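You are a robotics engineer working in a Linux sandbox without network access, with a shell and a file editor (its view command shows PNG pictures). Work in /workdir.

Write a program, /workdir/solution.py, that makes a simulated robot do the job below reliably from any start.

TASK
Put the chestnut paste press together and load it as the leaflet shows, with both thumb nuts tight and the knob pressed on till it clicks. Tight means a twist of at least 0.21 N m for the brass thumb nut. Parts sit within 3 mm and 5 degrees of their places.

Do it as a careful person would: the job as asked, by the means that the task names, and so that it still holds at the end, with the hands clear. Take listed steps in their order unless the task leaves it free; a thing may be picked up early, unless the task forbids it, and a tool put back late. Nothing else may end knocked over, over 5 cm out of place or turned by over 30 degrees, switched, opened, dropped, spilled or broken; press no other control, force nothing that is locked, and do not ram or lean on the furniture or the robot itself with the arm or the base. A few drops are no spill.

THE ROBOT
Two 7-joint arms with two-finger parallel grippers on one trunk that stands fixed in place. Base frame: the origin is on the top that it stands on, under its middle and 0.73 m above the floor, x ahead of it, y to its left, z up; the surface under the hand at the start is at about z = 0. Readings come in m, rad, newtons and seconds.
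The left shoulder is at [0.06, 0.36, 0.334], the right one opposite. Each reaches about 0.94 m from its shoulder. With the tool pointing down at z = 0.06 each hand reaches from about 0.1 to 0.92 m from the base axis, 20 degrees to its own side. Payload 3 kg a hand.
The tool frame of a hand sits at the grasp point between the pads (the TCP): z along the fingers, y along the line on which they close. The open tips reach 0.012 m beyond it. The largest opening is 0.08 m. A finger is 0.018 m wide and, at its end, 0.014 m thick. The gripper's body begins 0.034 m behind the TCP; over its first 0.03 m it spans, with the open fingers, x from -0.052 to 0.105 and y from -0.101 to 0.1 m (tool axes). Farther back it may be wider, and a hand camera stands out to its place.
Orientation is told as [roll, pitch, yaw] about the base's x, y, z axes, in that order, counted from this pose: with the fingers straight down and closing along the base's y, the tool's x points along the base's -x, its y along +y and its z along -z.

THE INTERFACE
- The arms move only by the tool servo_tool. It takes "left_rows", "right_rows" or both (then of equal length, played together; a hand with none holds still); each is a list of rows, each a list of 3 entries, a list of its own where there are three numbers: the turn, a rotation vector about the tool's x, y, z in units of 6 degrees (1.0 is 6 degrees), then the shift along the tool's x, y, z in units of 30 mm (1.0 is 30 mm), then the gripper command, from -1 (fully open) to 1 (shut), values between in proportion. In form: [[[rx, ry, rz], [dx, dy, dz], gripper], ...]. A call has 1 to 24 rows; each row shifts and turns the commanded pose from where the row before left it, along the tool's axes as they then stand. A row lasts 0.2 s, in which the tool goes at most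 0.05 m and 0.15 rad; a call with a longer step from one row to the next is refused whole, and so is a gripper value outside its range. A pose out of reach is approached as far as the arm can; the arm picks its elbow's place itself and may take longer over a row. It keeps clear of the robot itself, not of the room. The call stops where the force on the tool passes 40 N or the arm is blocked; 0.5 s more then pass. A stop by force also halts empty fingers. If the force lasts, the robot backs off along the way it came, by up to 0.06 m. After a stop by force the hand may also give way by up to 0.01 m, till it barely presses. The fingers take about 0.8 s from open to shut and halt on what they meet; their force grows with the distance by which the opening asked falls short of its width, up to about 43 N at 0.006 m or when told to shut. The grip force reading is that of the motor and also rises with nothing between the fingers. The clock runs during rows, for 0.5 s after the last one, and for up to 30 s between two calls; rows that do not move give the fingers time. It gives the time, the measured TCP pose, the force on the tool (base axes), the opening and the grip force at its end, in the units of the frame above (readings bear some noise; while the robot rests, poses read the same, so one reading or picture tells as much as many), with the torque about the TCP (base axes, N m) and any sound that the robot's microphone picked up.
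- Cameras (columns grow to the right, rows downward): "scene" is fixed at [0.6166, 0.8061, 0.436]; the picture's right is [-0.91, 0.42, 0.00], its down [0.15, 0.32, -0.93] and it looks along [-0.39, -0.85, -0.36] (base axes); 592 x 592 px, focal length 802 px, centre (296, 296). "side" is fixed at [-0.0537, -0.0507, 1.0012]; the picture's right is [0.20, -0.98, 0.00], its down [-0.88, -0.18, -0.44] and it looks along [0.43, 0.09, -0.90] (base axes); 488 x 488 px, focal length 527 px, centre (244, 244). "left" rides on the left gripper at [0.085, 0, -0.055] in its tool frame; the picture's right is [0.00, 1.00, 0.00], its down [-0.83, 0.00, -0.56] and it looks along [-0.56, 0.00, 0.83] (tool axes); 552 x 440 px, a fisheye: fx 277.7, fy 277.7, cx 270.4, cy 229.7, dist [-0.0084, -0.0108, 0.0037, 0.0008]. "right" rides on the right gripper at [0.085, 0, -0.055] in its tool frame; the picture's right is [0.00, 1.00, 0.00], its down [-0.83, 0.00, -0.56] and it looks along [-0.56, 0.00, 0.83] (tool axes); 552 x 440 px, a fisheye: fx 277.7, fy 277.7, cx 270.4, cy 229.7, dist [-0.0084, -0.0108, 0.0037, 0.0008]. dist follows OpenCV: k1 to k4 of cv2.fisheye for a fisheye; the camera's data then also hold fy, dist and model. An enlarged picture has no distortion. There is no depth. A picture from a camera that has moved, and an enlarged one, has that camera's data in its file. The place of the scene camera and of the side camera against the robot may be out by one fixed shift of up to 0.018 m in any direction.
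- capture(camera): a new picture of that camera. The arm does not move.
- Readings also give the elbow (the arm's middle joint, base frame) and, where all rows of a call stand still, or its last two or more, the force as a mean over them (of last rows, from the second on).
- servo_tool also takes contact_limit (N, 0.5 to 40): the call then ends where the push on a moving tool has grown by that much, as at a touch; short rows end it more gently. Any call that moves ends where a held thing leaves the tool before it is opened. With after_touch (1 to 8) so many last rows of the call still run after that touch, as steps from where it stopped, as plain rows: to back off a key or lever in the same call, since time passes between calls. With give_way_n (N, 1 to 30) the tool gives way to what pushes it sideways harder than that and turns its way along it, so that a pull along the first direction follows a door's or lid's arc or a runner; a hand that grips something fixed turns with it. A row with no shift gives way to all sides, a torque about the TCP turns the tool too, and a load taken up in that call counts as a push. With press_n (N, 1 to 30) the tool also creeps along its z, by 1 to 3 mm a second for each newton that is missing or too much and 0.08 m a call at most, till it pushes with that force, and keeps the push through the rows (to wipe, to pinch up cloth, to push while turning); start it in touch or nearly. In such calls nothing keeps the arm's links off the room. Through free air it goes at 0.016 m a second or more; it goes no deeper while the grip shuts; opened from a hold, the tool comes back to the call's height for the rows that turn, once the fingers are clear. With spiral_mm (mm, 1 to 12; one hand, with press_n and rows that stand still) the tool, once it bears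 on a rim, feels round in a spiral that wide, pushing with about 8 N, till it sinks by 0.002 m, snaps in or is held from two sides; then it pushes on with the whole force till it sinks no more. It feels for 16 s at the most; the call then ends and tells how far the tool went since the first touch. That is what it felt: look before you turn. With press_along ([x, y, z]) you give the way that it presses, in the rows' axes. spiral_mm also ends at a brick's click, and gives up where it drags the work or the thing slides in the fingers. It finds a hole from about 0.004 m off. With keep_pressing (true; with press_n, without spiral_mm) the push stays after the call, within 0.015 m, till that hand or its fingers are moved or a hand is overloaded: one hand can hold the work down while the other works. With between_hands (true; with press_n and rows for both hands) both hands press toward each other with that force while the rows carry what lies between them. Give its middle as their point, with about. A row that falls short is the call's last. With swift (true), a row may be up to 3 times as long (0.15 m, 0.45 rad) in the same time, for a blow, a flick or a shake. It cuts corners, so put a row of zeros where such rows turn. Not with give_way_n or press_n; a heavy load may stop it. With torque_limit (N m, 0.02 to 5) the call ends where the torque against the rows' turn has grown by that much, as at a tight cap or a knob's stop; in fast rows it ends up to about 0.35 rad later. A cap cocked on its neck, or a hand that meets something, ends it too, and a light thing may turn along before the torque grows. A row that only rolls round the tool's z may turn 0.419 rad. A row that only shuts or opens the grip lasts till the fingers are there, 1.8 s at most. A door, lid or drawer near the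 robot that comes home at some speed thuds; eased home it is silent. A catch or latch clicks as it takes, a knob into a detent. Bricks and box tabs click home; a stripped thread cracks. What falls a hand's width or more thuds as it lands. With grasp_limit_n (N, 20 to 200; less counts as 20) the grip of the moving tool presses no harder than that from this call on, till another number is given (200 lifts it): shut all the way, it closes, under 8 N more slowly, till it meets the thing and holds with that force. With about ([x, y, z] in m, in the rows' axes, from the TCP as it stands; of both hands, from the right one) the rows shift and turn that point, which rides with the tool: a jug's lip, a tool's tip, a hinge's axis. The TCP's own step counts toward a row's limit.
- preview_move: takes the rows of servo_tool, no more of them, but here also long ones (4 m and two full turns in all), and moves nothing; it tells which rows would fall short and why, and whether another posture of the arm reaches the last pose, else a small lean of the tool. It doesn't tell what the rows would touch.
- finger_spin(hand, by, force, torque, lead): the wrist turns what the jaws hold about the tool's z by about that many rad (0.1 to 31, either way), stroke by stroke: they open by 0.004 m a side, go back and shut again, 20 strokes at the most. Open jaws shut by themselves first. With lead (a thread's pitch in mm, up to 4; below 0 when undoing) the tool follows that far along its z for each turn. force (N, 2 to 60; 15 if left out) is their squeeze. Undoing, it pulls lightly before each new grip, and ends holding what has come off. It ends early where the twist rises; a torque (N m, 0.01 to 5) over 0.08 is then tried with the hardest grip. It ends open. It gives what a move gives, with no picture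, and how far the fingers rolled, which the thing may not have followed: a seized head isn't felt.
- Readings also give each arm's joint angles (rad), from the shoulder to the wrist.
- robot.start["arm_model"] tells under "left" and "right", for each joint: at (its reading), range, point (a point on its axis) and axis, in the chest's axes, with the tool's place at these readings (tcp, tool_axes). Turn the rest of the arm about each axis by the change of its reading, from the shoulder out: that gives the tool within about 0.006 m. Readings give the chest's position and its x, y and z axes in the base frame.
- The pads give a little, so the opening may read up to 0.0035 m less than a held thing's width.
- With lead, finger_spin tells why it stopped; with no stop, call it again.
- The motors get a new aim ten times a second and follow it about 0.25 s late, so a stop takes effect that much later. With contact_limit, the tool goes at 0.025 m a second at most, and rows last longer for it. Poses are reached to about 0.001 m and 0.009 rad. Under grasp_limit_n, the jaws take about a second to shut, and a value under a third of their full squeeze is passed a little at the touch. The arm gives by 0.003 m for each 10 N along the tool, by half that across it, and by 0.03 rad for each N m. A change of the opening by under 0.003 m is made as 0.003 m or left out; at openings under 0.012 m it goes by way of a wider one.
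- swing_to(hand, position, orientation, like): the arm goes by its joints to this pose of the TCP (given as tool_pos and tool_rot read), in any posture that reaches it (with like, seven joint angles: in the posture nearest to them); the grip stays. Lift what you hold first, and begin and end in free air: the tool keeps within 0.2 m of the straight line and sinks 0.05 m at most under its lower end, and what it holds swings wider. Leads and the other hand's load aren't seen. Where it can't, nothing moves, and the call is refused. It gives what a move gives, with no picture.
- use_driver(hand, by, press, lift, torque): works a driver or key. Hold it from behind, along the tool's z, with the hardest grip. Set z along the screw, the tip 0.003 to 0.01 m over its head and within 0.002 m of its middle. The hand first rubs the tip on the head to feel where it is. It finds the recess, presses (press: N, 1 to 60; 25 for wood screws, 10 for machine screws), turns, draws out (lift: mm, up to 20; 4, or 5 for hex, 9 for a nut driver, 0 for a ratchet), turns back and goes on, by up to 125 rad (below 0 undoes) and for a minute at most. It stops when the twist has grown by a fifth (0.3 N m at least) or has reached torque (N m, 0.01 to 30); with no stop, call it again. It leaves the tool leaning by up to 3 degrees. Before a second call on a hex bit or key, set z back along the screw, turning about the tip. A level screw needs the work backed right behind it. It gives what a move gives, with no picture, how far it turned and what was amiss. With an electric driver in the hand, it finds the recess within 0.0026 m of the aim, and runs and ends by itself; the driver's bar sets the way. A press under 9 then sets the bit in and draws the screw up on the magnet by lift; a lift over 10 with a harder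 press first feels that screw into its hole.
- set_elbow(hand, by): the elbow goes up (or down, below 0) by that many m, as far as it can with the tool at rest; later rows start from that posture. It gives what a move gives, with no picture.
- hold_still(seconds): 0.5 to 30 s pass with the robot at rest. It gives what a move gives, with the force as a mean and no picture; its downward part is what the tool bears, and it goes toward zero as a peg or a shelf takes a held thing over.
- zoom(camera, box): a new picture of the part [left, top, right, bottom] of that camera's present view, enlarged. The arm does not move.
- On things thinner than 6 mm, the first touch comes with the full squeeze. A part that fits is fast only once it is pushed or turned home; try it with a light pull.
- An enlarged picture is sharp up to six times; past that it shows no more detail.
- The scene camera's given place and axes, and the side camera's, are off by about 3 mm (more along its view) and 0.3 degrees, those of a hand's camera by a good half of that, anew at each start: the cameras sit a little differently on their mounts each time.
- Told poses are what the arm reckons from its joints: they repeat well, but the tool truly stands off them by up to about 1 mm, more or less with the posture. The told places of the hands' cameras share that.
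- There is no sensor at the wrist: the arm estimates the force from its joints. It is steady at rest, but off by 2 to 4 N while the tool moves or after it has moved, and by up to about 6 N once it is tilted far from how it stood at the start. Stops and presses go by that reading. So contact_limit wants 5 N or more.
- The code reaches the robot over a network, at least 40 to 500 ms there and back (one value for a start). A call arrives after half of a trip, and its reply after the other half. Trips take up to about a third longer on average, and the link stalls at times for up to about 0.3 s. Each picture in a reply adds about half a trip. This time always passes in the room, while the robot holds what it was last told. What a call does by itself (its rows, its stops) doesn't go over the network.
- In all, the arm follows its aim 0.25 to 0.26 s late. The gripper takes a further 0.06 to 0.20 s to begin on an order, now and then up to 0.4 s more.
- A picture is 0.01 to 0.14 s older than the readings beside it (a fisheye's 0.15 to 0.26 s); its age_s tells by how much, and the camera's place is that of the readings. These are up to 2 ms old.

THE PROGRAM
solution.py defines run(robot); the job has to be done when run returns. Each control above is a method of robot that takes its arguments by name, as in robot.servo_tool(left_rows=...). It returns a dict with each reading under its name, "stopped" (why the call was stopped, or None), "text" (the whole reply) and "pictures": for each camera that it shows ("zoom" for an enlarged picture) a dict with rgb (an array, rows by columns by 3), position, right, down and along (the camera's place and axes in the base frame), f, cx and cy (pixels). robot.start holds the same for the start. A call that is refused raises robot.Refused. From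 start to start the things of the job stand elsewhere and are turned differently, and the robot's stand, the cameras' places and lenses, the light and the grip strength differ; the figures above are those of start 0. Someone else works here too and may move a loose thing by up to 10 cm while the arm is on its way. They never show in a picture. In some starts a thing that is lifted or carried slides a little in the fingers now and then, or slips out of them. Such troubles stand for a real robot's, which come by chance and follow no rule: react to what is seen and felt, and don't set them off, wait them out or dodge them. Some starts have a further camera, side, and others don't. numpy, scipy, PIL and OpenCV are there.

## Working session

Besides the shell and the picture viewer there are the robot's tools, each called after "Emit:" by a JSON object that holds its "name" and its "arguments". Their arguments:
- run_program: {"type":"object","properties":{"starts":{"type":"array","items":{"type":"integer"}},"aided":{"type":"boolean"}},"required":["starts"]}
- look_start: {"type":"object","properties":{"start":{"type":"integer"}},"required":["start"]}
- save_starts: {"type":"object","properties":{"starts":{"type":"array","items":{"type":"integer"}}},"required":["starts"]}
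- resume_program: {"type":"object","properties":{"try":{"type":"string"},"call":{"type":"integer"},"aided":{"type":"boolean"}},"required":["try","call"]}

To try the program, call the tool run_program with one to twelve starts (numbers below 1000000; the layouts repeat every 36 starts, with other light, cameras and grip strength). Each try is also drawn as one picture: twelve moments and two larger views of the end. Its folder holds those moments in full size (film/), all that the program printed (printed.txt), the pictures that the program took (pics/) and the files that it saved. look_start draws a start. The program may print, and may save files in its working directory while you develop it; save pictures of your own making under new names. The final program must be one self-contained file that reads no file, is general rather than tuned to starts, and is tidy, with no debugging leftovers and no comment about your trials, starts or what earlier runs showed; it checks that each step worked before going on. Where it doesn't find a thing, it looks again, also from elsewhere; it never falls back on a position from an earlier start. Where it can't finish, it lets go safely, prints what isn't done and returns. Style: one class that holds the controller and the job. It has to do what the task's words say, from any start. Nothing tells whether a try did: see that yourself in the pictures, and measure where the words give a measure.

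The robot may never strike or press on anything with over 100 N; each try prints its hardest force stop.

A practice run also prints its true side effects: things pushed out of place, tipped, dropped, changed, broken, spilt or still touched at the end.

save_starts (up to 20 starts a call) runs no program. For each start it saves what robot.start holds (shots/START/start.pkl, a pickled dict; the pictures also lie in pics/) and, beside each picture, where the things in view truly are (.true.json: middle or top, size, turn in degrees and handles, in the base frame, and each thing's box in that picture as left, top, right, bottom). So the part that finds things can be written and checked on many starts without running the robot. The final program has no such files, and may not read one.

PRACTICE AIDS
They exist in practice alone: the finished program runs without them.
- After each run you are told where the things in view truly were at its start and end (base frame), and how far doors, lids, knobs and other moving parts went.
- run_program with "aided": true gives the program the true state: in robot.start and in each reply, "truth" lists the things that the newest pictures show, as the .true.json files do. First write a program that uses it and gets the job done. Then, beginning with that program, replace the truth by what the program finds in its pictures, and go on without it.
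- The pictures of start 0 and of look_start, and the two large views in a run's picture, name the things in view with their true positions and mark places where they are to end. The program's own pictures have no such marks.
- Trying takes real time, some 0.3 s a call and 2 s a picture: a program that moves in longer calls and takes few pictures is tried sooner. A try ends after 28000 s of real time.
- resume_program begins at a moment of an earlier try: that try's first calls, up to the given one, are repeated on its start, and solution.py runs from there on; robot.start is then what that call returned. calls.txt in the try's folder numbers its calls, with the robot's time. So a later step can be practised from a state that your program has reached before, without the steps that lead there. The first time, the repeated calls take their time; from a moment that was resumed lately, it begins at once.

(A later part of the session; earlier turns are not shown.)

```bash
cd /workdir && cat src/e_vision* src/f_find*
```

```text
# ----------------------------------------------------------------------------------------------
# Pictures
# ----------------------------------------------------------------------------------------------

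def told_eye(picture):
    """The camera's pose as the robot tells it."""
    axes = Rotation.from_matrix(np.c_[picture["right"], picture["down"], picture["along"]])
    return frame(1000 * np.array(picture["position"]), axes.as_matrix())


def lens_of(picture):
    return Record(focus=np.array([picture["f"], picture.get("fy", picture["f"])]),
                  centre=np.array([picture["cx"], picture["cy"]]) - 0.5,
                  bends=picture.get("dist"), size=np.array(picture["rgb"].shape[1::-1]))


def through(lens, points):
    """The pixels at which points, given in the camera's axes, appear."""
    flat, depth = points[..., :2], np.maximum(points[..., 2:], 1)
    if lens.bends is None:
        return flat / depth * lens.focus.astype(points.dtype) + lens.centre.astype(points.dtype)
    angle = np.arctan2(norm(flat)[..., None], depth)
    bent = angle * np.polyval([*lens.bends[::-1], 1], angle ** 2)
    return unit(flat) * bent * lens.focus + lens.centre


def project(view, points):
    return through(view.lens, apply(inverse(view.eye), points))


def sample(image, pixels):
    """An image at any array of pixels; zero outside it."""
    flat = pixels.astype(np.float32).reshape(-1, 2)
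    table = np.pad(flat, ((0, 1000 - len(flat) % 1000), (0, 0))).reshape(-1, 1000, 2)
    found = cv2.remap(image, table, None, cv2.INTER_LINEAR).reshape(-1, *image.shape[2:])
    return found[:len(flat)].reshape(pixels.shape[:-1] + image.shape[2:])


def view_of(picture, tool, mount):
    """A picture of a hand camera, with what is worked out from it once."""
    rgb = cv2.GaussianBlur(picture["rgb"].astype(np.float32), (0, 0), 0.8)
    slope = (cv2.Sobel(rgb, -1, 1, 0) + 1j * cv2.Sobel(rgb, -1, 0, 1)) / 8
    power = (abs(slope) ** 2).sum(2)
    grain = np.sqrt(np.percentile(power[power > 0], 35))
    grain_lines = -(slope ** 2).sum(2) / (power + (3 * grain + 1) ** 2)
    view = Record(rgb=rgb, tints=tints_of(rgb), grain=grain, lines=np.dstack([grain_lines.real, grain_lines.imag]),
                  fields={}, matches={}, lens=lens_of(picture), tool=tool, eye=tool @ mount,
                  open=np.zeros(rgb.shape[:2], np.uint8))
    view.open[3:-3, 3:-3] = 1
    return view


def tints_of(rgb):
    """Brightness, greenness and warmth of each pixel, against those of the green table."""
    red, green, blue = np.log(cv2.GaussianBlur(rgb, (0, 0), 1) + 10).transpose(2, 0, 1)
    tints = np.dstack([green, green - (red + blue) / 2, red - blue])
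    greenish = tints[(tints[..., 1] > 0.045) & (tints[..., 1] < 0.13) & (tints[..., 2] < 0.4)]
    return tints - (np.median(greenish, 0) if len(greenish) > 3000 else np.float32([5, 0.08, 0.05]))


def mask_hand(view, opening):
    for box in finger_boxes(opening) + [(-31, 31, y, y + 40, -50, -33) for y in range(-100, 100, 40)]:
        corners = project(view, apply(view.tool, box_skin(box, 15)))
        cv2.fillConvexPoly(view.open, cv2.convexHull(np.clip(corners, -3000, 3000).astype(np.int32)), 0)


def in_sight(view, points):
    """Whether points lie in the picture and not behind the hand."""
    return sample(view.open, project(view, points)) > 0


# ----------------------------------------------------------------------------------------------
# Fitting the parts' edges to pictures
# ----------------------------------------------------------------------------------------------

def outline_edges(form, eye):
    """The lines along which turned bodies curve out of an eye's sight."""
    edges = []
    for x, outline in form.lathes:
        bearing, distance = np.arctan2(eye[1], eye[0] - x), np.hypot(eye[1], eye[0] - x)
        for (r0, z0), (r1, z1) in zip(outline, outline[1:] + outline[:1]):
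            if abs(z1 - z0) > 3 and r0 and r1:
                level = r0 + (r1 - r0) * (eye[2] - z0) / (z1 - z0)
                if abs(level) < distance:
                    for angle in bearing + np.array([1, -1]) * np.arccos(level / distance):
                        c, s = np.cos(angle), np.sin(angle)
                        edges.append(line_edge((x + r0 * c, r0 * s, z0), (x + r1 * c, r1 * s, z1)))
    return edges


def hidden_by(body, points, eye, skin=0.25):
    """Whether a body lies between points and the eye."""
    form = SHAPES[body.kind]
    local = inverse(body.pose)
    start = apply(local, points)
    way = apply(local, eye) - start + 1e-9
    hidden = np.zeros(len(points), bool)
    if form.slab:
        a, b, _, top = form.slab
        cuts = (np.array([[(-a, -b, 0)], [(a, b, top)]]) + [[[skin]], [[-skin]]] - start) / way
        enter, leave = np.maximum(cuts.min(0).max(1), 0), np.minimum(cuts.max(0).min(1), 1)
        ends = start[:, :2] + np.array([enter, leave])[..., None] * way[:, :2]
        hidden = enter < leave
        for x, radius in form.holes:
            hidden &= norm(ends - (x, 0)).max(0) > radius + skin
    for x, inner, outer, low, high in form.tubes:
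        flat = start[:, :2] - (x, 0)
        cuts = np.clip((np.array([[low + skin], [high - skin]]) - start[:, 2]) / way[:, 2], 0, 1)
        nearest = np.clip(-(flat * way[:, :2]).sum(1) / (way[:, :2] ** 2).sum(1), cuts.min(0), cuts.max(0))
        radii = norm(flat + np.array([nearest, *cuts])[..., None] * way[:, :2])
        hidden |= ((cuts[0] != cuts[1]) & (radii[0] < outer - skin)
                   & (radii[1:].max(0) > (inner + skin if inner else -1)))
    return hidden


def carried(pose, edges):
    return np.c_[apply(pose, edges[:, :3]), edges[:, 3:] @ pose[:3, :3].T]


def edges_seen(body, eye, others=()):
    """The edges of a body that nothing hides from an eye. The clear barrel shows all of its own."""
    form = SHAPES[body.kind]
    edges = carried(body.pose, np.vstack([form.creases] + outline_edges(form, apply(inverse(body.pose), eye))))
    for other in [body] * (body.kind != "barrel") + [other for other in others if other is not body]:
        edges = edges[~hidden_by(other, edges[:, :3], eye)]
    return edges


def edges_shown(view, body, others=()):
    edges = edges_seen(body, view.eye[:3, 3], others)
    return edges[in_sight(view, edges[:, :3])]


def line_field(view, blur):
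    """The direction of the picture's lines, blurred by some pixels, and where they are in sight."""
    blur = max(round(blur, 1), 0.3)
    if blur not in view.fields:
        field = np.dstack([cv2.GaussianBlur(view.lines, (0, 0), blur), np.ones_like(view.open)])
        view.fields = {blur: (field * view.open[..., None]).astype(np.float32)}
    return view.fields[blur]


def agreement(view, edges, shifts, blur):
    """For each shift of some edges: how many of their points lie on like lines, and are in sight."""
    local = inverse(view.eye)
    points = apply(local, edges[:, :3]).astype(np.float32)
    moves = (shifts @ local[:3, :3].T).astype(np.float32)
    middle = points + moves.mean(0)
    runs = through(view.lens, middle + edges[:, 3:] @ local[:3, :3].T) - through(view.lens, middle)
    runs = (unit(runs) @ (1, 1j)) ** 2
    field = line_field(view, blur * view.lens.focus[0] / norm(middle.mean(0)))
    sums = []
    for some in np.array_split(moves, len(moves) // 4000 + 1):
        found = sample(field, through(view.lens, points + some[:, None]))
        sums.append(np.c_[found[..., 0] @ runs.real + found[..., 1] @ runs.imag, found[..., 2].sum(1)])
    return np.vstack(sums).T


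def offsets_to_picture(view, edges, reach):
    """For each edge point: the way across the edge, how far the picture's edge lies along that way
    (looking about reach far) and how distinct it is."""
    points, runs = edges[:, :3], edges[:, 3:]
    rays = points - view.eye[:3, 3]
    across = unit(np.cross(rays, runs))
    pixel = (norm(rays) / view.lens.focus[0])[:, None]
    width = max(reach / np.median(pixel), 1)
    steps = np.arange(-round(3 * width) - 1, round(3 * width) + 1.1, 0.5)
    paths = points[:, None] + (steps * pixel)[..., None] * across[:, None]
    shades = sum(sample(view.rgb, project(view, paths + (k * pixel * runs)[:, None])) for k in (-2, 0, 2)) / 3
    slope = norm(shades[:, 3:] - shades[:, :-3]) / 1.5
    before, here, after = slope[:, :-2], slope[:, 1:-1], slope[:, 2:]
    places = steps[1:-4] + 0.75 + 0.25 * (before - after) / np.minimum(before - 2 * here + after, -1e-6)
    strength = ((here >= before) & (here > after)) * here ** 2 / (here ** 2 + (3 * view.grain + 1) ** 2)
    rank = strength * (1 + 0.15 * np.log1p(here)) * np.exp(-0.5 * (places / width) ** 2)
    best = np.arange(len(points)), rank.argmax(1)
    found = np.clip(places[best], steps[0], steps[-1])
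    return across, found * pixel[:, 0], strength[best] / (1 + (found / width) ** 2) ** 2


def group(bodies, spread):
    """Bodies that move as one. Spread is how far they may be off, in the first one's axes:
    along x, y and z, and about them in degrees."""
    return Record(bodies=bodies, spread=np.multiply(spread, (1, 1, 1, DEG, DEG, DEG)) + 1e-6, moved=np.zeros(6))


def move_group(members, motion):
    pivot = members.bodies[0].pose
    change = pivot @ frame(motion[:3], turned(motion[3:])) @ inverse(pivot)
    for body in members.bodies:
        body.pose = change @ body.pose
    members.moved += motion


def fit(views, groups, others=(), reaches=(1.2, 0.9, 0.6, 0.45, 0.3, 0.25, 0.2, 0.2)):
    """Moves groups of bodies until their edges lie on those in the pictures."""
    bodies = list({id(body): body for members in groups for body in members.bodies}.values())
    spread = np.concatenate([members.spread for members in groups])
    shown = [(view, body, carried(inverse(body.pose), edges_shown(view, body, [*bodies, *others])))
             for view in views for body in bodies]
    for reach in reaches:
        rows = [np.diag(1 / spread)]
        wanted = [-np.concatenate([members.moved for members in groups]) / spread]
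        for view, body, own_edges in shown:
            if not len(own_edges):
                continue
            edges = carried(body.pose, own_edges)
            across, offset, trust = offsets_to_picture(view, edges, reach)
            weight = np.sqrt(trust) / (0.5 + reach)
            effects = []
            for members in groups:
                pivot = members.bodies[0].pose
                arm, way = apply(inverse(pivot), edges[:, :3]), across @ pivot[:3, :3]
                effects.append(np.c_[way, np.cross(arm, way)] * any(body is b for b in members.bodies))
            rows.append(np.hstack(effects) * weight[:, None])
            wanted.append(offset * weight)
        motions = np.linalg.lstsq(np.vstack(rows) * spread, np.concatenate(wanted), rcond=None)[0] * spread
        for members, motion in zip(groups, motions.reshape(-1, 6)):
            move_group(members, motion)


def best_shift(views, bodies, shifts, others=(), blur=0.3):
    """The one of some shifts that lays bodies best on the pictures."""
    scores = np.zeros(len(shifts))
    for view in views:
        edges = np.vstack([edges_shown(view, body, [*bodies, *others]) for body in bodies])
        if len(edges):
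            scores += agreement(view, edges[::len(edges) // 400 + 1], shifts, blur)[0]
    return shifts[scores.argmax()]


def support(view, bodies, others=()):
    """The share of some bodies' edges that a picture bears out."""
    edges = np.vstack([edges_shown(view, body, [*bodies, *others]) for body in bodies])
    return agreement(view, edges, np.zeros((1, 3)), 0)[0, 0] / (len(edges) + 20) if len(edges) else 0


def lattice(reach, spacing):
    """Points around the origin, as far as reach along x, y and z."""
    ticks = [np.arange(-(far // spacing), far // spacing + 1) * spacing for far in reach]
    return np.stack(np.meshgrid(*ticks, indexing="ij"), -1).reshape(-1, 3)


def mount_error(view):
    """How far the wide open pads appear from where they are, in the tool's axes."""
    pads = Record(kind="pads", pose=view.tool)
    shifts = lattice((9, 5, 9), 0.6) @ view.tool[:3, :3].T
    pads.pose = shifted(pads.pose, best_shift([view], [pads], shifts))
    fit([view], [group([pads], (2, 2, 2, 0, 0, 0))], reaches=(0.6, 0.4, 0.3, 0.3, 0.3))
    return apply(inverse(view.tool), pads.pose[:3, 3])
# ----------------------------------------------------------------------------------------------
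# Finding parts and obstacles
# ----------------------------------------------------------------------------------------------

def looks(probe, brightness, greenness, warmth, holder=0, shiny=False, usual=0.65):
    """The ranges of a part's tints on a circle (radius, z) on top of it, and the height of the
    holder on which it may wait. A shiny part may also be white with glare."""
    return Record(probe=circle(*probe, count=9), rests=sorted({0, holder}), shiny=shiny, usual=usual,
                  ranges=np.array([brightness, greenness, warmth]).T)


PALE = (-0.3, 1), (-0.1, -0.04), (-0.1, 0.2)
WOOD = (-1.2, 0), (-0.21, -0.11), (0.2, 0.8)
BRASS = (-1, 1), (0.02, 0.13), (0.3, 0.85)
LOOKS = {
    "base": looks((40, 18), *PALE),
    "cup": looks((12, 2.4), (-1, 1), (-0.12, -0.04), (-0.1, 0.12)),
    "shelf": looks((23, 8), *WOOD, holder=15),
    "die": looks((23, 16), *BRASS, shiny=True),
    "ring": looks((23.5, 7), (-1.2, 0), (-0.45, -0.27), (0.6, 1.2)),
    "barrel": looks((22, 50), (-0.6, 0.6), (-0.05, 0.02), (-0.1, 0.08), usual=0.4),
    "paste": looks((10, 35), (-0.8, 0.3), (-0.07, 0), (0.45, 0.85), holder=4),
    "piston": looks((13, 12), *PALE),
    "sleeve": looks((6.8, 82), *PALE, holder=12),
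    "bar": looks((14, 10), *WOOD, holder=15),
    "bush": looks((11, 18), *PALE),
    "nut": looks((9.5, 14), *BRASS, shiny=True),
    "knob": looks((10, 23), (-1.8, -0.35), (-0.12, -0.06), (-0.08, 0.12)),
}


def tint_match(view, kind, probes):
    """How well the colour on some circles of points suits a kind of part, from 0 to 1."""
    if kind not in view.matches:
        off = (view.tints - np.clip(view.tints, *LOOKS[kind].ranges)) * np.float32([4, 40, 10])
        glare = (view.rgb[..., 0] > 235) * np.float32(0.8 * LOOKS[kind].shiny)
        view.matches = {kind: np.maximum(np.exp(-(off ** 2).sum(2)), glare)}
    return sample(view.matches[kind], project(view, probes)).mean(-1)


def likeness(views, body, others=()):
    """How well edges and colour in the pictures bear a body out, from 0 to 1."""
    total, count, tints = 0, 0, []
    for view in views:
        edges = edges_shown(view, body, others)
        if len(edges):
            total += agreement(view, edges, np.zeros((1, 3)), 0)[0, 0]
            count += len(edges)
            probe = apply(body.pose, LOOKS[body.kind].probe)
            probe = probe[in_sight(view, probe)]
            tints += [tint_match(view, body.kind, probe)] if len(probe) > 2 else []
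    if not tints:
        return 0
    return total / (count + 0.03 * len(SHAPES[body.kind].creases)) * np.sqrt((max(tints) + np.mean(tints)) / 2)


def rough_places(views, kind, places, spacing, count):
    """The likeliest of some places for a standing part, as poses."""
    probe = LOOKS[kind].probe
    seen = [in_sight(view, places + probe.mean(0)) for view in views]
    tints = np.zeros(len(places))
    for view, part in zip(views, seen):
        tints[part] = np.maximum(tints[part], tint_match(view, kind, places[part, None] + probe))
    yaws = np.arange(0, 180, 5) * DEG if SHAPES[kind].slab else [0]
    sums = np.zeros((len(yaws), 2, len(places)))
    patches = places[:, 0] // 120 * 100 + places[:, 1] // 120
    for view, part in zip(views, seen):
        part = part & (tints > 0.45)
        for patch in np.unique(patches[part]):
            some = np.flatnonzero(part & (patches == patch))
            middle = places[some].mean(0)
            for yaw, total in zip(yaws, sums):
                edges = edges_seen(Record(kind=kind, pose=upright(middle, yaw)), view.eye[:3, 3])
                edges = edges[np.linspace(0, len(edges) - 1, 120).astype(int)]
                total[:, some] += agreement(view, edges, places[some] - middle, spacing / 2)
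    scores = np.sqrt(tints) * sums[:, 0] / (sums[:, 1] + 20)
    best, poses = scores.max(0), []
    while len(poses) < count and best.max(initial=0) > 0.02:
        at = best.argmax()
        poses.append(upright(places[at], yaws[scores[:, at].argmax()]))
        best[norm(places[:, :2] - places[at, :2]) < 12] = 0
    return poses


def find(views, kind, allowed, count=4):
    """The parts of a kind that may stand on the allowed cells of the map."""
    stride = 2 if SHAPES[kind].slab else 1
    found = []
    for z in LOOKS[kind].rests:
        places = cell_middles(z)[::stride, ::stride][allowed[::stride, ::stride]]
        for pose in rough_places(views, kind, places, stride * CELL, count):
            body = Record(kind=kind, pose=pose)
            fit(views, [group([body], (3, 3, 2, 0, 0, 3 if SHAPES[kind].slab else 0))], reaches=(2, 2, 1.5, 1, 1))
            body.likeness = likeness(views, body)
            found.append(body)
    return found


def table_mask(view):
    _, greenness, warmth = view.tints.transpose(2, 0, 1)
    mask = (abs(greenness) < 0.035) & (abs(warmth) < 0.22) & (view.rgb.max(2) < 220) & (view.open > 0)
    return cv2.morphologyEx(mask.astype(np.uint8), cv2.MORPH_OPEN, np.ones((5, 5), np.uint8))


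def carved_heights(views):
    """How high things may be at most: where a picture shows the table, all in front of it is free."""
    heights = np.full(MAP_SIZE, TALLEST, np.float32)
    masks = [table_mask(view) for view in views]
    for z in (0, 8, 16, 25, 35, 50, 65, 80, 100, 125, 150, 180, 220):
        for view, mask in zip(views, masks):
            unknown = heights == TALLEST
            heights[unknown] = np.where(sample(mask, project(view, cell_middles(z)[unknown])), z, TALLEST)
    return heights


def room_of(views):
    """The bare table, the walls beyond it, the leaflets that lean back on it and all lesser things."""
    heights = carved_heights(views)
    x, y, _ = cell_middles(0).transpose(2, 0, 1)
    bare = heights == 0
    ahead = (x > ROBOT_FRONT) & ~bare
    leaning = ahead & cv2.morphologyEx((~bare).astype(np.uint8), cv2.MORPH_OPEN, np.ones((85, 85))).astype(bool)
    leaning = grown(leaning, 12) & ahead
    foot = np.maximum.accumulate(np.where(leaning, -np.inf, x), 0)
    heights[leaning] = np.minimum(heights, 12 + LEAFLET_SLOPE * (x - foot))[leaning]
    heights[~ahead] = 0
    walls = (x > x[bare.sum(1) > 40].max() - 5) | (y < y[:, bare.sum(0) > 15].min() + 5)
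    heights[walls & (y > MAP_CORNER[1] + 20)] = 2000
    return Record(heights=heights, bare=bare, leaning=leaning, lesser=ahead & ~leaning & ~walls,
                  within=grown(bare, 90) & ~leaning & ~walls & (robot_heights() == 0))


def mask_leaflets(view, room):
    some = room.leaning & grown(room.bare, 170) & (room.heights < TALLEST + 1)
    points = cell_middles(0)[some] + np.outer(room.heights[some], (0, 0, 1))
    pixels = np.round(project(view, points)).astype(int)
    pixels = pixels[((pixels >= 0) & (pixels < view.lens.size)).all(1)]
    cover = np.zeros_like(view.open)
    cover[pixels[:, 1], pixels[:, 0]] = 1
    view.open[cv2.morphologyEx(cover, cv2.MORPH_CLOSE, np.ones((15, 15))) > 0] = 0
    view.fields = {}


def footprint(body, margin):
    heights = np.zeros(MAP_SIZE, np.float32)
    stamp_part(heights, body.kind, raised(body.pose, 1))
    return grown(heights > 0, margin)


def take_out(room, part):
    """Takes a part out of the room's map and lowers what it rests on to the height of a holder."""
    own = footprint(part, 6)
    if part.pose[2, 3] > 2 or part.kind == "paste":
        _, labels = cv2.connectedComponents(room.lesser.astype(np.uint8))
        holder = room.lesser & np.isin(labels, labels[own]) & footprint(part, 60)
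        room.heights[holder] = np.minimum(room.heights[holder], 14)
    else:
        room.bare |= own
    room.heights[own & (room.heights <= TALLEST)] = 0
```

```bash
cd /workdir && sed -n 286,302p src/h_job.py; cat dev/trace.py dev/build.sh dev/log.sh dev/rep.py dev/ed.py; ls runs | tail -12
```

```text
        return upright((x, y, step.seat), yaw_of(self.press[0].pose))

    def best_descent(self, maps, hand, step, pose, grasp, opening, screw=False):
        """The cheapest descent that brings a grasp to a pose of the part, or to one like it."""
        skin, found = hand_skin(min(opening, 80)), []
        for stance in alike(step.kind, pose):
            way = descent_to(maps, hand, stance @ grasp, skin, TALLEST + step.tip)
            if way:
                way.stance, way.grasp = stance, grasp
                way.cost += 4 * sum(bad.hand == hand and norm(bad.tool[:3, 3] - way.tool[:3, 3]) < 30
                                    and norm(turn_between(bad.tool, way.tool)) < 0.5 for bad in self.shunned)
                found.append(way)
        if screw:
            found = sorted(found, key=lambda way: way.cost)[:8]
            for way in found:
                way.cost += 8 / (np.ptp(free_roll(maps, hand, way.low, skin)) + 0.01) - 1.6
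        return min(found, key=lambda way: way.cost, default=None)


# ======================= development tracer =======================
import zlib as _z, base64 as _b, pickle as _pk, time as _tm, os as _os, sys as _sys
np.set_printoptions(suppress=True, precision=1, linewidth=200)
_NAMES={'press base':'base','catch cup':'cup','barrel shelf':'shelf','perforated die':'die','red seal ring':'ring','clear barrel':'barrel','chestnut paste roll':'paste','piston':'piston','long sleeve':'sleeve','top bar':'bar','guide bush':'bush','brass thumb nut':'nut','round knob':'knob'}
class _Rec:
    def __init__(s,robot,n=0):
        s.r=robot;s.Refused=robot.Refused;s.start=robot.start;s.n=n;s.truth=[];s.f=open('replies.pkl','wb') if not OFFLINE else None;s.keep('start',{},robot.start)
    def keep(s,name,kw,r):
        if isinstance(r,dict) and r.get('pictures'):s.truth=r.get('truth') or []
        if s.f:
            if isinstance(r,dict):
                r={k:v for k,v in r.items() if k!='arm_model'}
                r['pictures']={k:{**p,'rgb':None} for k,p in (r.get('pictures') or {}).items()};r.pop('text',None)
            _pk.dump((name,kw,r),s.f);s.f.flush()
    def __getattr__(s,name):
        def call(**kw):
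            try:r=getattr(s.r,name)(**kw)
            except s.Refused as e:s.keep(name,kw,str(e));print('   REFUSED',name,str(e)[:200]);raise
            s.n+=1;s.keep(name,kw,r);return r
        return call
class Traced(Job):
    def say(s,*a): print(f"#{s.robot.n} {s.readings['t']:.0f}s",*a,flush=True)
    def true(s,body):
        c=apply(body.pose,(0,0,SHAPES[body.kind].height/2));T=[t for t in s.robot.truth if _NAMES.get(t['name'])==body.kind]
        if not T:return None,None
        t=min(T,key=lambda t:norm(np.array(t['centre'])*1000-c));return c-np.array(t['centre'])*1000,t
    def err(s,body):
        e,t=s.true(body)
        if e is None:return ''
        y=f" dyaw {(yaw_of(body.pose)/DEG-t['yaw']+90)%180-90:.1f}" if SHAPES[body.kind].slab else ''
        return f"ERR {body.kind} {e@s.pose()[:3,:3]*(1,1,-1)} lean {lean_of(body.pose)/DEG:.1f}/{t['tilt']}{y}"
    def command(s,name,**kw):
        try:return super().command(name,**kw)
        finally:
            r=s.readings;f=_sys._getframe(1);names=[]
            while f and f.f_code.co_name not in('carry_out','run'):
                if f.f_code.co_name not in('play','<genexpr>','glide','lift','command'):names.append(f.f_code.co_name)
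                f=f.f_back
            names=[n for i,n in enumerate(names) if n not in names[:i]]
            s.say('  .',s.hand[0],'<'.join(names[:2]),s.pose()[:3,3],f"u={s.underside():.1f}" if s.load else '',f"w={s.opening():.1f}",'F',np.array(r[s.hand+'_contact_force']),f"tq {r[s.hand+'_wrist_torque'][2]}" if 'roll' in names else '',('STOP '+r['stopped'][r['stopped'].find(':')+1:][:60]) if r['stopped'] else '',('HEARD '+str(r['heard'])) if r.get('heard') else '')
    def survey(s):
        t=_tm.process_time();super().survey()
        s.say('SURVEY cpu %.0f'%(_tm.process_time()-t),'base',s.press[0].pose[:2,3],round(yaw_of(s.press[0].pose)/DEG),' '.join(f"{p.kind}({p.pose[0,3]:.0f},{p.pose[1,3]:.0f},{p.pose[2,3]:.0f}):{p.likeness:.2f}" for p in s.loose))
    def plan(s,step,part):
        t=_tm.process_time();p=super().plan(step,part)
        s.say('PLAN',step.kind,'cost %.1f'%p.cost,'' if p.cost==np.inf else f"{p.pick.hand} tilt {lean_of(p.pick.tool@frame(rotation=FINGERS_DOWN))/DEG:.0f} pick {p.pick.cost:.1f} put {p.put.cost:.1f} {'' if p.final else 'RELAY'+str(p.put.stance[:2,3])}",'cpu %.0f'%(_tm.process_time()-t));return p
    def carry_out(s,step):
        s.say('=====',step.kind)
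        if s.robot.f:open(f'state{s.robot.n}.z','wb').write(_z.compress(_pk.dumps((s.robot.n,{k:v for k,v in s.__dict__.items() if k not in('robot','readings','last','survey','free_hand','get_ready')}))))
        return super().carry_out(step)
    def look_at(s,points):
        s.last=super().look_at(points);return s.last
    def sight_part(s,part):
        p0=part.pose.copy()
        try:super().sight_part(part)
        finally:s.say('PART',part.kind,'moved',part.pose[:3,3]-p0[:3,3],'like %.2f'%likeness([s.last],part,s.loose+s.press),s.err(part))
    def sight_load(s,view,others):
        g=s.load.grasp.copy();s.held=Record(kind=s.load.part.kind,pose=view.tool@inverse(g));before=s.err(s.held)
        try:s.held=super().sight_load(view,others);return s.held
        finally:s.say('LOAD',s.held.kind,'change',(inverse(s.load.grasp)-inverse(g))[:3,3],turn_between(g,s.load.grasp)/DEG,'sup %.2f'%support(view,[s.held],others),s.err(s.held),'| prior',before[4:])
    def sight_press(s,points,reach):
        p0=s.press[0].pose.copy()
        try:super().sight_press(points,reach)
        finally:
            g=next(p for p in s.press if p.kind==s.load.step.gates[0][0]);a,b=s.true(s.held)[0],s.true(g)[0]
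            s.say('PRESS',reach,'moved',s.press[0].pose[:3,3]-p0[:3,3],'%.1f'%((yaw_of(s.press[0].pose)-yaw_of(p0))/DEG),'sup %.2f'%support(s.last,s.press,[s.held]),s.err(g),'' if a is None or b is None else f"REL {(a-b)@s.pose()[:3,:3]}")
    def check_seat(s,step,part):
        try:ok=None;ok=super().check_seat(step,part);return ok
        finally:s.say('SEAT',step.kind,ok,'sup %.2f'%support(s.last,[part],[p for p in s.press if p is not part]),s.seen,s.err(part))
    seen=''
    def level_press(s):
        p=s.press[-1];s.seen=f"z {p.pose[2,3]:.1f} lean {lean_of(p.pose)/DEG:.1f}";super().level_press()
RESUME=None
OFFLINE=False
def run(robot):
    if RESUME:
        n,state=_pk.loads(_z.decompress(_b.b64decode(RESUME)));job=Traced.__new__(Traced);job.__dict__.update(state);job.robot=_Rec(robot,n);job.readings=robot.start
        job.to_do=LEAFLET[len(LEAFLET)-len(job.to_do):];job.get_ready=lambda:None;real=job.survey,job.free_hand
        def first():job.survey,job.free_hand=real
        job.free_hand=lambda:None;job.survey=first
    else:job=Traced(_Rec(robot))
    job.run();job.say('END cpu %.0f'%_tm.process_time())
#!/bin/bash
cd /workdir
if [ "$1" = final ]; then cat src/*.py > solution.py; else cat src/*.py dev/trace.py > solution.py; fi
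if [ -n "$2" ]; then python3 -c "
import base64,sys
s=open('solution.py').read();open('solution.py','w').write(s.replace('RESUME=None','RESUME=%r'%base64.b64encode(open('$2','rb').read())))"; fi
python3 -c "compile(open('solution.py').read(),'s','exec')"
#!/bin/bash
# compact log of a run: dev/log.sh 024 [pattern]
grep -v '   \. ' /workdir/runs/$1*/printed.txt -h | grep -E "${2:-.}" | sed -E 's/ +/ /g; s/\[ /[/g; s/ \| prior.*//' | cut -c1-${W:-150}
import pickle,glob,cv2,numpy as np
from PIL import Image
def rundir(run):return glob.glob(f'/workdir/runs/{run}*')[0]
def replies(run,refused=False):
    """index = call number; pictures get 'file'"""
    d=rundir(run);f=open(d+'/replies.pkl','rb');out=[]
    while True:
        try:out.append(pickle.load(f))
        except EOFError:break
    fs=[x for x in sorted(glob.glob(d+'/pics/*.png'),key=lambda x:int(x.split('/')[-1].split('_')[0])) if '/000_' not in x]
    for n,k,r in out[1:]:
        if isinstance(r,dict):
            for p in r['pictures'].values():p['file']=fs.pop(0)
    for k,p in out[0][2]['pictures'].items():p['file']=f'{d}/pics/000_{k}.png'
    return out if refused else [x for x in out if not isinstance(x[2],str)]
def pic(r):
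    p=dict(next(iter(r['pictures'].values())));p['rgb']=np.array(Image.open(p['file']).convert('RGB'));return p
def state(run,n):
    import zlib;return pickle.loads(zlib.decompress(open(f'{rundir(run)}/state{n}.z','rb').read()))[1]
def sub(f,a,b):
    f={'A':'src/a_geom.py','B':'src/b_kin.py','C':'src/c_parts.py','D':'src/d_room.py','E':'src/e_vision.py','F':'src/f_find.py','G':'src/g_plan.py','H':'src/h_job.py','T':'dev/trace.py'}.get(f,f)
    f='/workdir/'+f;s=open(f).read();assert s.count(a)==1,(f,a[:80],s.count(a));open(f,'w').write(s.replace(a,b))
018_start0
019_start0
020_start0
021_start0
022_start0
023_start0
024_start0
025_start0
026_start1
027_start1
028_start1
029_start1
```

```bash
cd /workdir && cat dev/lib.py dev/plantest2.py dev/diag.py dev/par.sh; ls dev; ls shots
```

```text
import pickle,sys,time,os,json,glob
_src=''.join(open('/workdir/src/'+f).read()+'\n' for f in sorted(os.listdir('/workdir/src')) if f.endswith('.py') and f<'h')
exec(compile(_src,'/tmp/all.py','exec'));open('/tmp/all.py','w').write(_src)
from PIL import Image
np.set_printoptions(suppress=True,precision=2,linewidth=170)
NAMES={'press base':'base','catch cup':'cup','barrel shelf':'shelf','perforated die':'die','red seal ring':'ring','clear barrel':'barrel','chestnut paste roll':'paste','piston':'piston','long sleeve':'sleeve','top bar':'bar','guide bush':'bush','brass thumb nut':'nut','round knob':'knob'}
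def tpose(t):
    k=NAMES[t['name']];c=np.array(t['centre'])*1000
    return upright((c[0],c[1],(c[2]-SHAPES[k].height/2+t['foot_top_z'][0]*1000)/2),t['yaw']*DEG)
_a=34.2*DEG;_M=np.array([[0,1,0],[-np.cos(_a),0,-np.sin(_a)],[-np.sin(_a),0,np.cos(_a)]]).T
TOLD={'left':frame((85.8,-.75,-55.3),_M),'right':frame((84.65,-.75,-55.3),_M)}
def mkview(p,h,r,mount=None):
    v=view_of(p,told_eye(p)@inverse(TOLD[h]),TOLD[h] if mount is None else mount[h]);v.hand=h;v.raw=p['rgb']
    if mount is not None:mask_hand(v,r[h+'_opening']*1000)
    return v
def mounts(V): return {h:shifted(TOLD[h],-mount_error(mkview(p,h,r))) for k,h,p,r in V if k=='open'}
def survey(st):
    V=pickle.load(open(f'/workdir/runs/008_start{st}/views.pkl','rb'));T=[]
    for k,h,p,r in V:
        for t in r['truth']:
            if not any(u['name']==t['name'] and norm(np.subtract(u['centre'],t['centre']))<.01 for u in T):T.append(t)
    return V,T
def draw(view,bodies,others=(),k=2,colour=(255,0,255)):
    im=cv2.resize(view.raw,None,fx=k,fy=k,interpolation=cv2.INTER_CUBIC)
    for b in bodies:
        e=edges_shown(view,b,[*bodies,*others])
        if len(e):
            for q in project(view,e[:,:3]):cv2.circle(im,tuple(np.round(((q+.5)*k-.5)*16).astype(int).tolist()),int(10*k),colour,-1,cv2.LINE_AA,4)
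    return im
def sheet(ims,size=550,cols=3,out='/workdir/pics/a.png',tags=None):
    W=np.zeros(((len(ims)+cols-1)//cols*size,cols*size,3),np.uint8)
    for i,m in enumerate(ims):
        k=size/max(m.shape[:2]);m=cv2.resize(m,None,fx=k,fy=k,interpolation=cv2.INTER_AREA)[:size,:size].copy()
        if tags:cv2.putText(m,str(tags[i]),(4,14),0,.5,(255,255,0),1)
        W[i//cols*size:i//cols*size+m.shape[0],i%cols*size:i%cols*size+m.shape[1]]=m
    Image.fromarray(W).save(out)
def closeups(runs=('012','013','016','022')):
    M=mounts(survey(0)[0])
    for run in runs:
        for tag,h,p,s,tr in pickle.load(open(f'/workdir/runs/{run}_start0/shots.pkl','rb')):
            yield tag,mkview(p,h,s,M),[Record(kind=t['kind'],pose=t['pose'].copy()) for t in tr]
def layout(st):
    T=[]
    for f in glob.glob(f'/workdir/shots/{st}/pics/*.true.json'):
        d=json.load(open(f));d=d if isinstance(d,list) else d.get('things',d)
        for t in d:
            if not any(u['name']==t['name'] and norm(np.subtract(u['centre'],t['centre']))<.01 for u in T):T.append(t)
    return T
# offline: true layouts -> plan all steps and routes
import sys;sys.path.insert(0,'/workdir/dev')
from lib import *
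exec(open('/workdir/src/h_job.py').read())
class Fake(Job):
    def __init__(s,st):
        T=layout(st);s.doubted=[];s.shunned=[];s.hand='left';s.load=None;s.to_do=list(LEAFLET);s.Q={h:PARKED for h in SIDES};s.r=''
        B=[Record(kind=NAMES[t['name']],pose=tpose(t)) for t in T if t['name'] in NAMES];s.press=[b for b in B if b.kind=='base'];s.loose=[b for b in B if b.kind!='base'];s.level_press()
        H=np.zeros(MAP_SIZE,np.float32);stamp(H,np.array([(x,y) for x in(710,990) for y in(-990,990)]),2000)
        L=[t for t in T if t['name']=='press leaflet'];c=np.array(L[0]['centre'])*1000 if L else np.array([590,s.press[0].pose[1,3]+30,0])
        for k in range(0,170,5):stamp(H,np.array([(x,c[1]+y) for x in(c[0]-96+k-8,900) for y in(-215,215)]),min(8+k*1.65,280))
        bare=H==0
        for b in B:
            if b.kind in('shelf','bar','sleeve'):bare&=~footprint(b,25)
        s.room=Record(heights=H,bare=bare)
    def joints(s,h=None):return s.Q[h or s.hand]
    def opening(s,h=None):return s.w
    def swing(s,q):
        try:s.r+=str(len(route(s.maps(s.hand),s.hand,s.joints(),q,s.skin())))
        except RuntimeError:s.r+='X'
        s.Q[s.hand]=q
if __name__=='__main__':
  for st in map(int,sys.argv[1:]):
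    s=Fake(st);t0=time.time();print(st,end=': ')
    for step in LEAFLET:
        for k in range(3):
            p=min((s.plan(step,part) for part in s.loose if part.kind==step.kind),key=lambda p:p.cost)
            if p.cost==np.inf:print(step.kind,'NONE',end=', ');part=next(q for q in s.loose if q.kind==step.kind);s.loose=[q for q in s.loose if q is not part];break
            h=p.pick.hand;part=p.part;s.r='';s.w=step.width+12;s.load=None;s.use(h,p.angle);s.swing(p.pick.high);s.loose=[q for q in s.loose if q is not part]
            s.load=Record(part=part,grasp=p.put.grasp);s.swing(p.put.high);s.load=None
            if p.cost>7 or 'X' in s.r:print(f"{step.kind} {h[0]}{lean_of(p.pick.tool@frame(rotation=FINGERS_DOWN))/DEG:.0f} {p.pick.cost:.0f}+{p.put.cost:.0f}{'' if p.final else 'R'} [{s.r}]",end=', ')
            if p.final:break
            part.pose=p.put.stance;s.loose.append(part)
        part.pose=s.seat_of(step);s.press.append(part);s.to_do.pop(0)
    print('%.0fs'%(time.time()-t0),flush=True)
from plantest2 import *
import collections
def diag(st,kind,which='pick',tilts=(0,12,-12,24,-24,36,-36,48,60),idx=None):
    s=Fake(st)
    for step in LEAFLET:
        parts=[p for p in s.loose if p.kind==step.kind]
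        if step.kind==kind:break
        if parts:s.loose=[q for q in s.loose if q is not parts[0]];parts[0].pose=s.seat_of(step);s.press.append(parts[0])
    part=min(parts,key=lambda p:p.pose[0,3]);pose=part.pose if which=='pick' else raised(s.seat_of(step),step.short);print(st,kind,pose[:3,3])
    for h in SIDES:
        ang=waiting_angle(OTHER[h],[pose]);M=s.maps(h,ang,part);skin=hand_skin(step.width+(12 if which=='pick' else 8))
        for t in tilts:
            C=collections.Counter();best=None
            for spot in step.spots:
              for stance in alike(kind,pose):
                T=stance@grasp_of(step,spot,t*DEG);room=clearance(M,apply(T,skin))
                if room<2:C['room']+=1;continue
                q=None
                for k,rise in enumerate(np.linspace(0,max(TALLEST+step.tip-T[2,3],30),5)):
                    q,c=easiest_posture(h,raised(T,rise),q)
                    if q is None:C[f'ik{k}']+=1;break
                    if not arm_is_clear(M,h,q):C[f'arm{k}']+=1;break
                else:
                    w=descent_to(M,h,T,skin,TALLEST+step.tip);C['ok']+=1
                    if not best or w.cost<best.cost:best=w;best.room=room
            if len(C)>1 or 'room' not in C:print('  ',h,t,dict(C),*((round(best.cost,1),best.room,best.low,best.high) if best else ()))
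if __name__=='__main__':
    for a in sys.argv[1:]:a=a.split(',');diag(int(a[0]),*a[1:])
#!/bin/bash
export OMP_NUM_THREADS=1 OPENBLAS_NUM_THREADS=1
cd /workdir/dev; python3 $1 $2 > /tmp/a.txt 2>&1 & python3 $1 $3 > /tmp/b.txt 2>&1; wait; cat /tmp/a.txt /tmp/b.txt
base.py
build.sh
diag.py
dims.py
e1.py
e2.py
e3.py
e4.py
e5.py
e6.py
ed.py
kin.py
lib.py
log.sh
m1.py
m2.py
m3.py
m4.py
m5.py
m6.py
m7.py
maps.py
meas.py
mont.py
p1.py
p2.py
par.sh
plantest.py
plantest2.py
rep.py
showshots.py
t1.py
t2.py
trace.py
v1.py
v2.py
v3.py
v4.py
v5.py
v6.py
v7.py
x1.py
0
1
10
11
12
13
14
15
16
17
18
19
2
3
4
5
6
7
8
9
```

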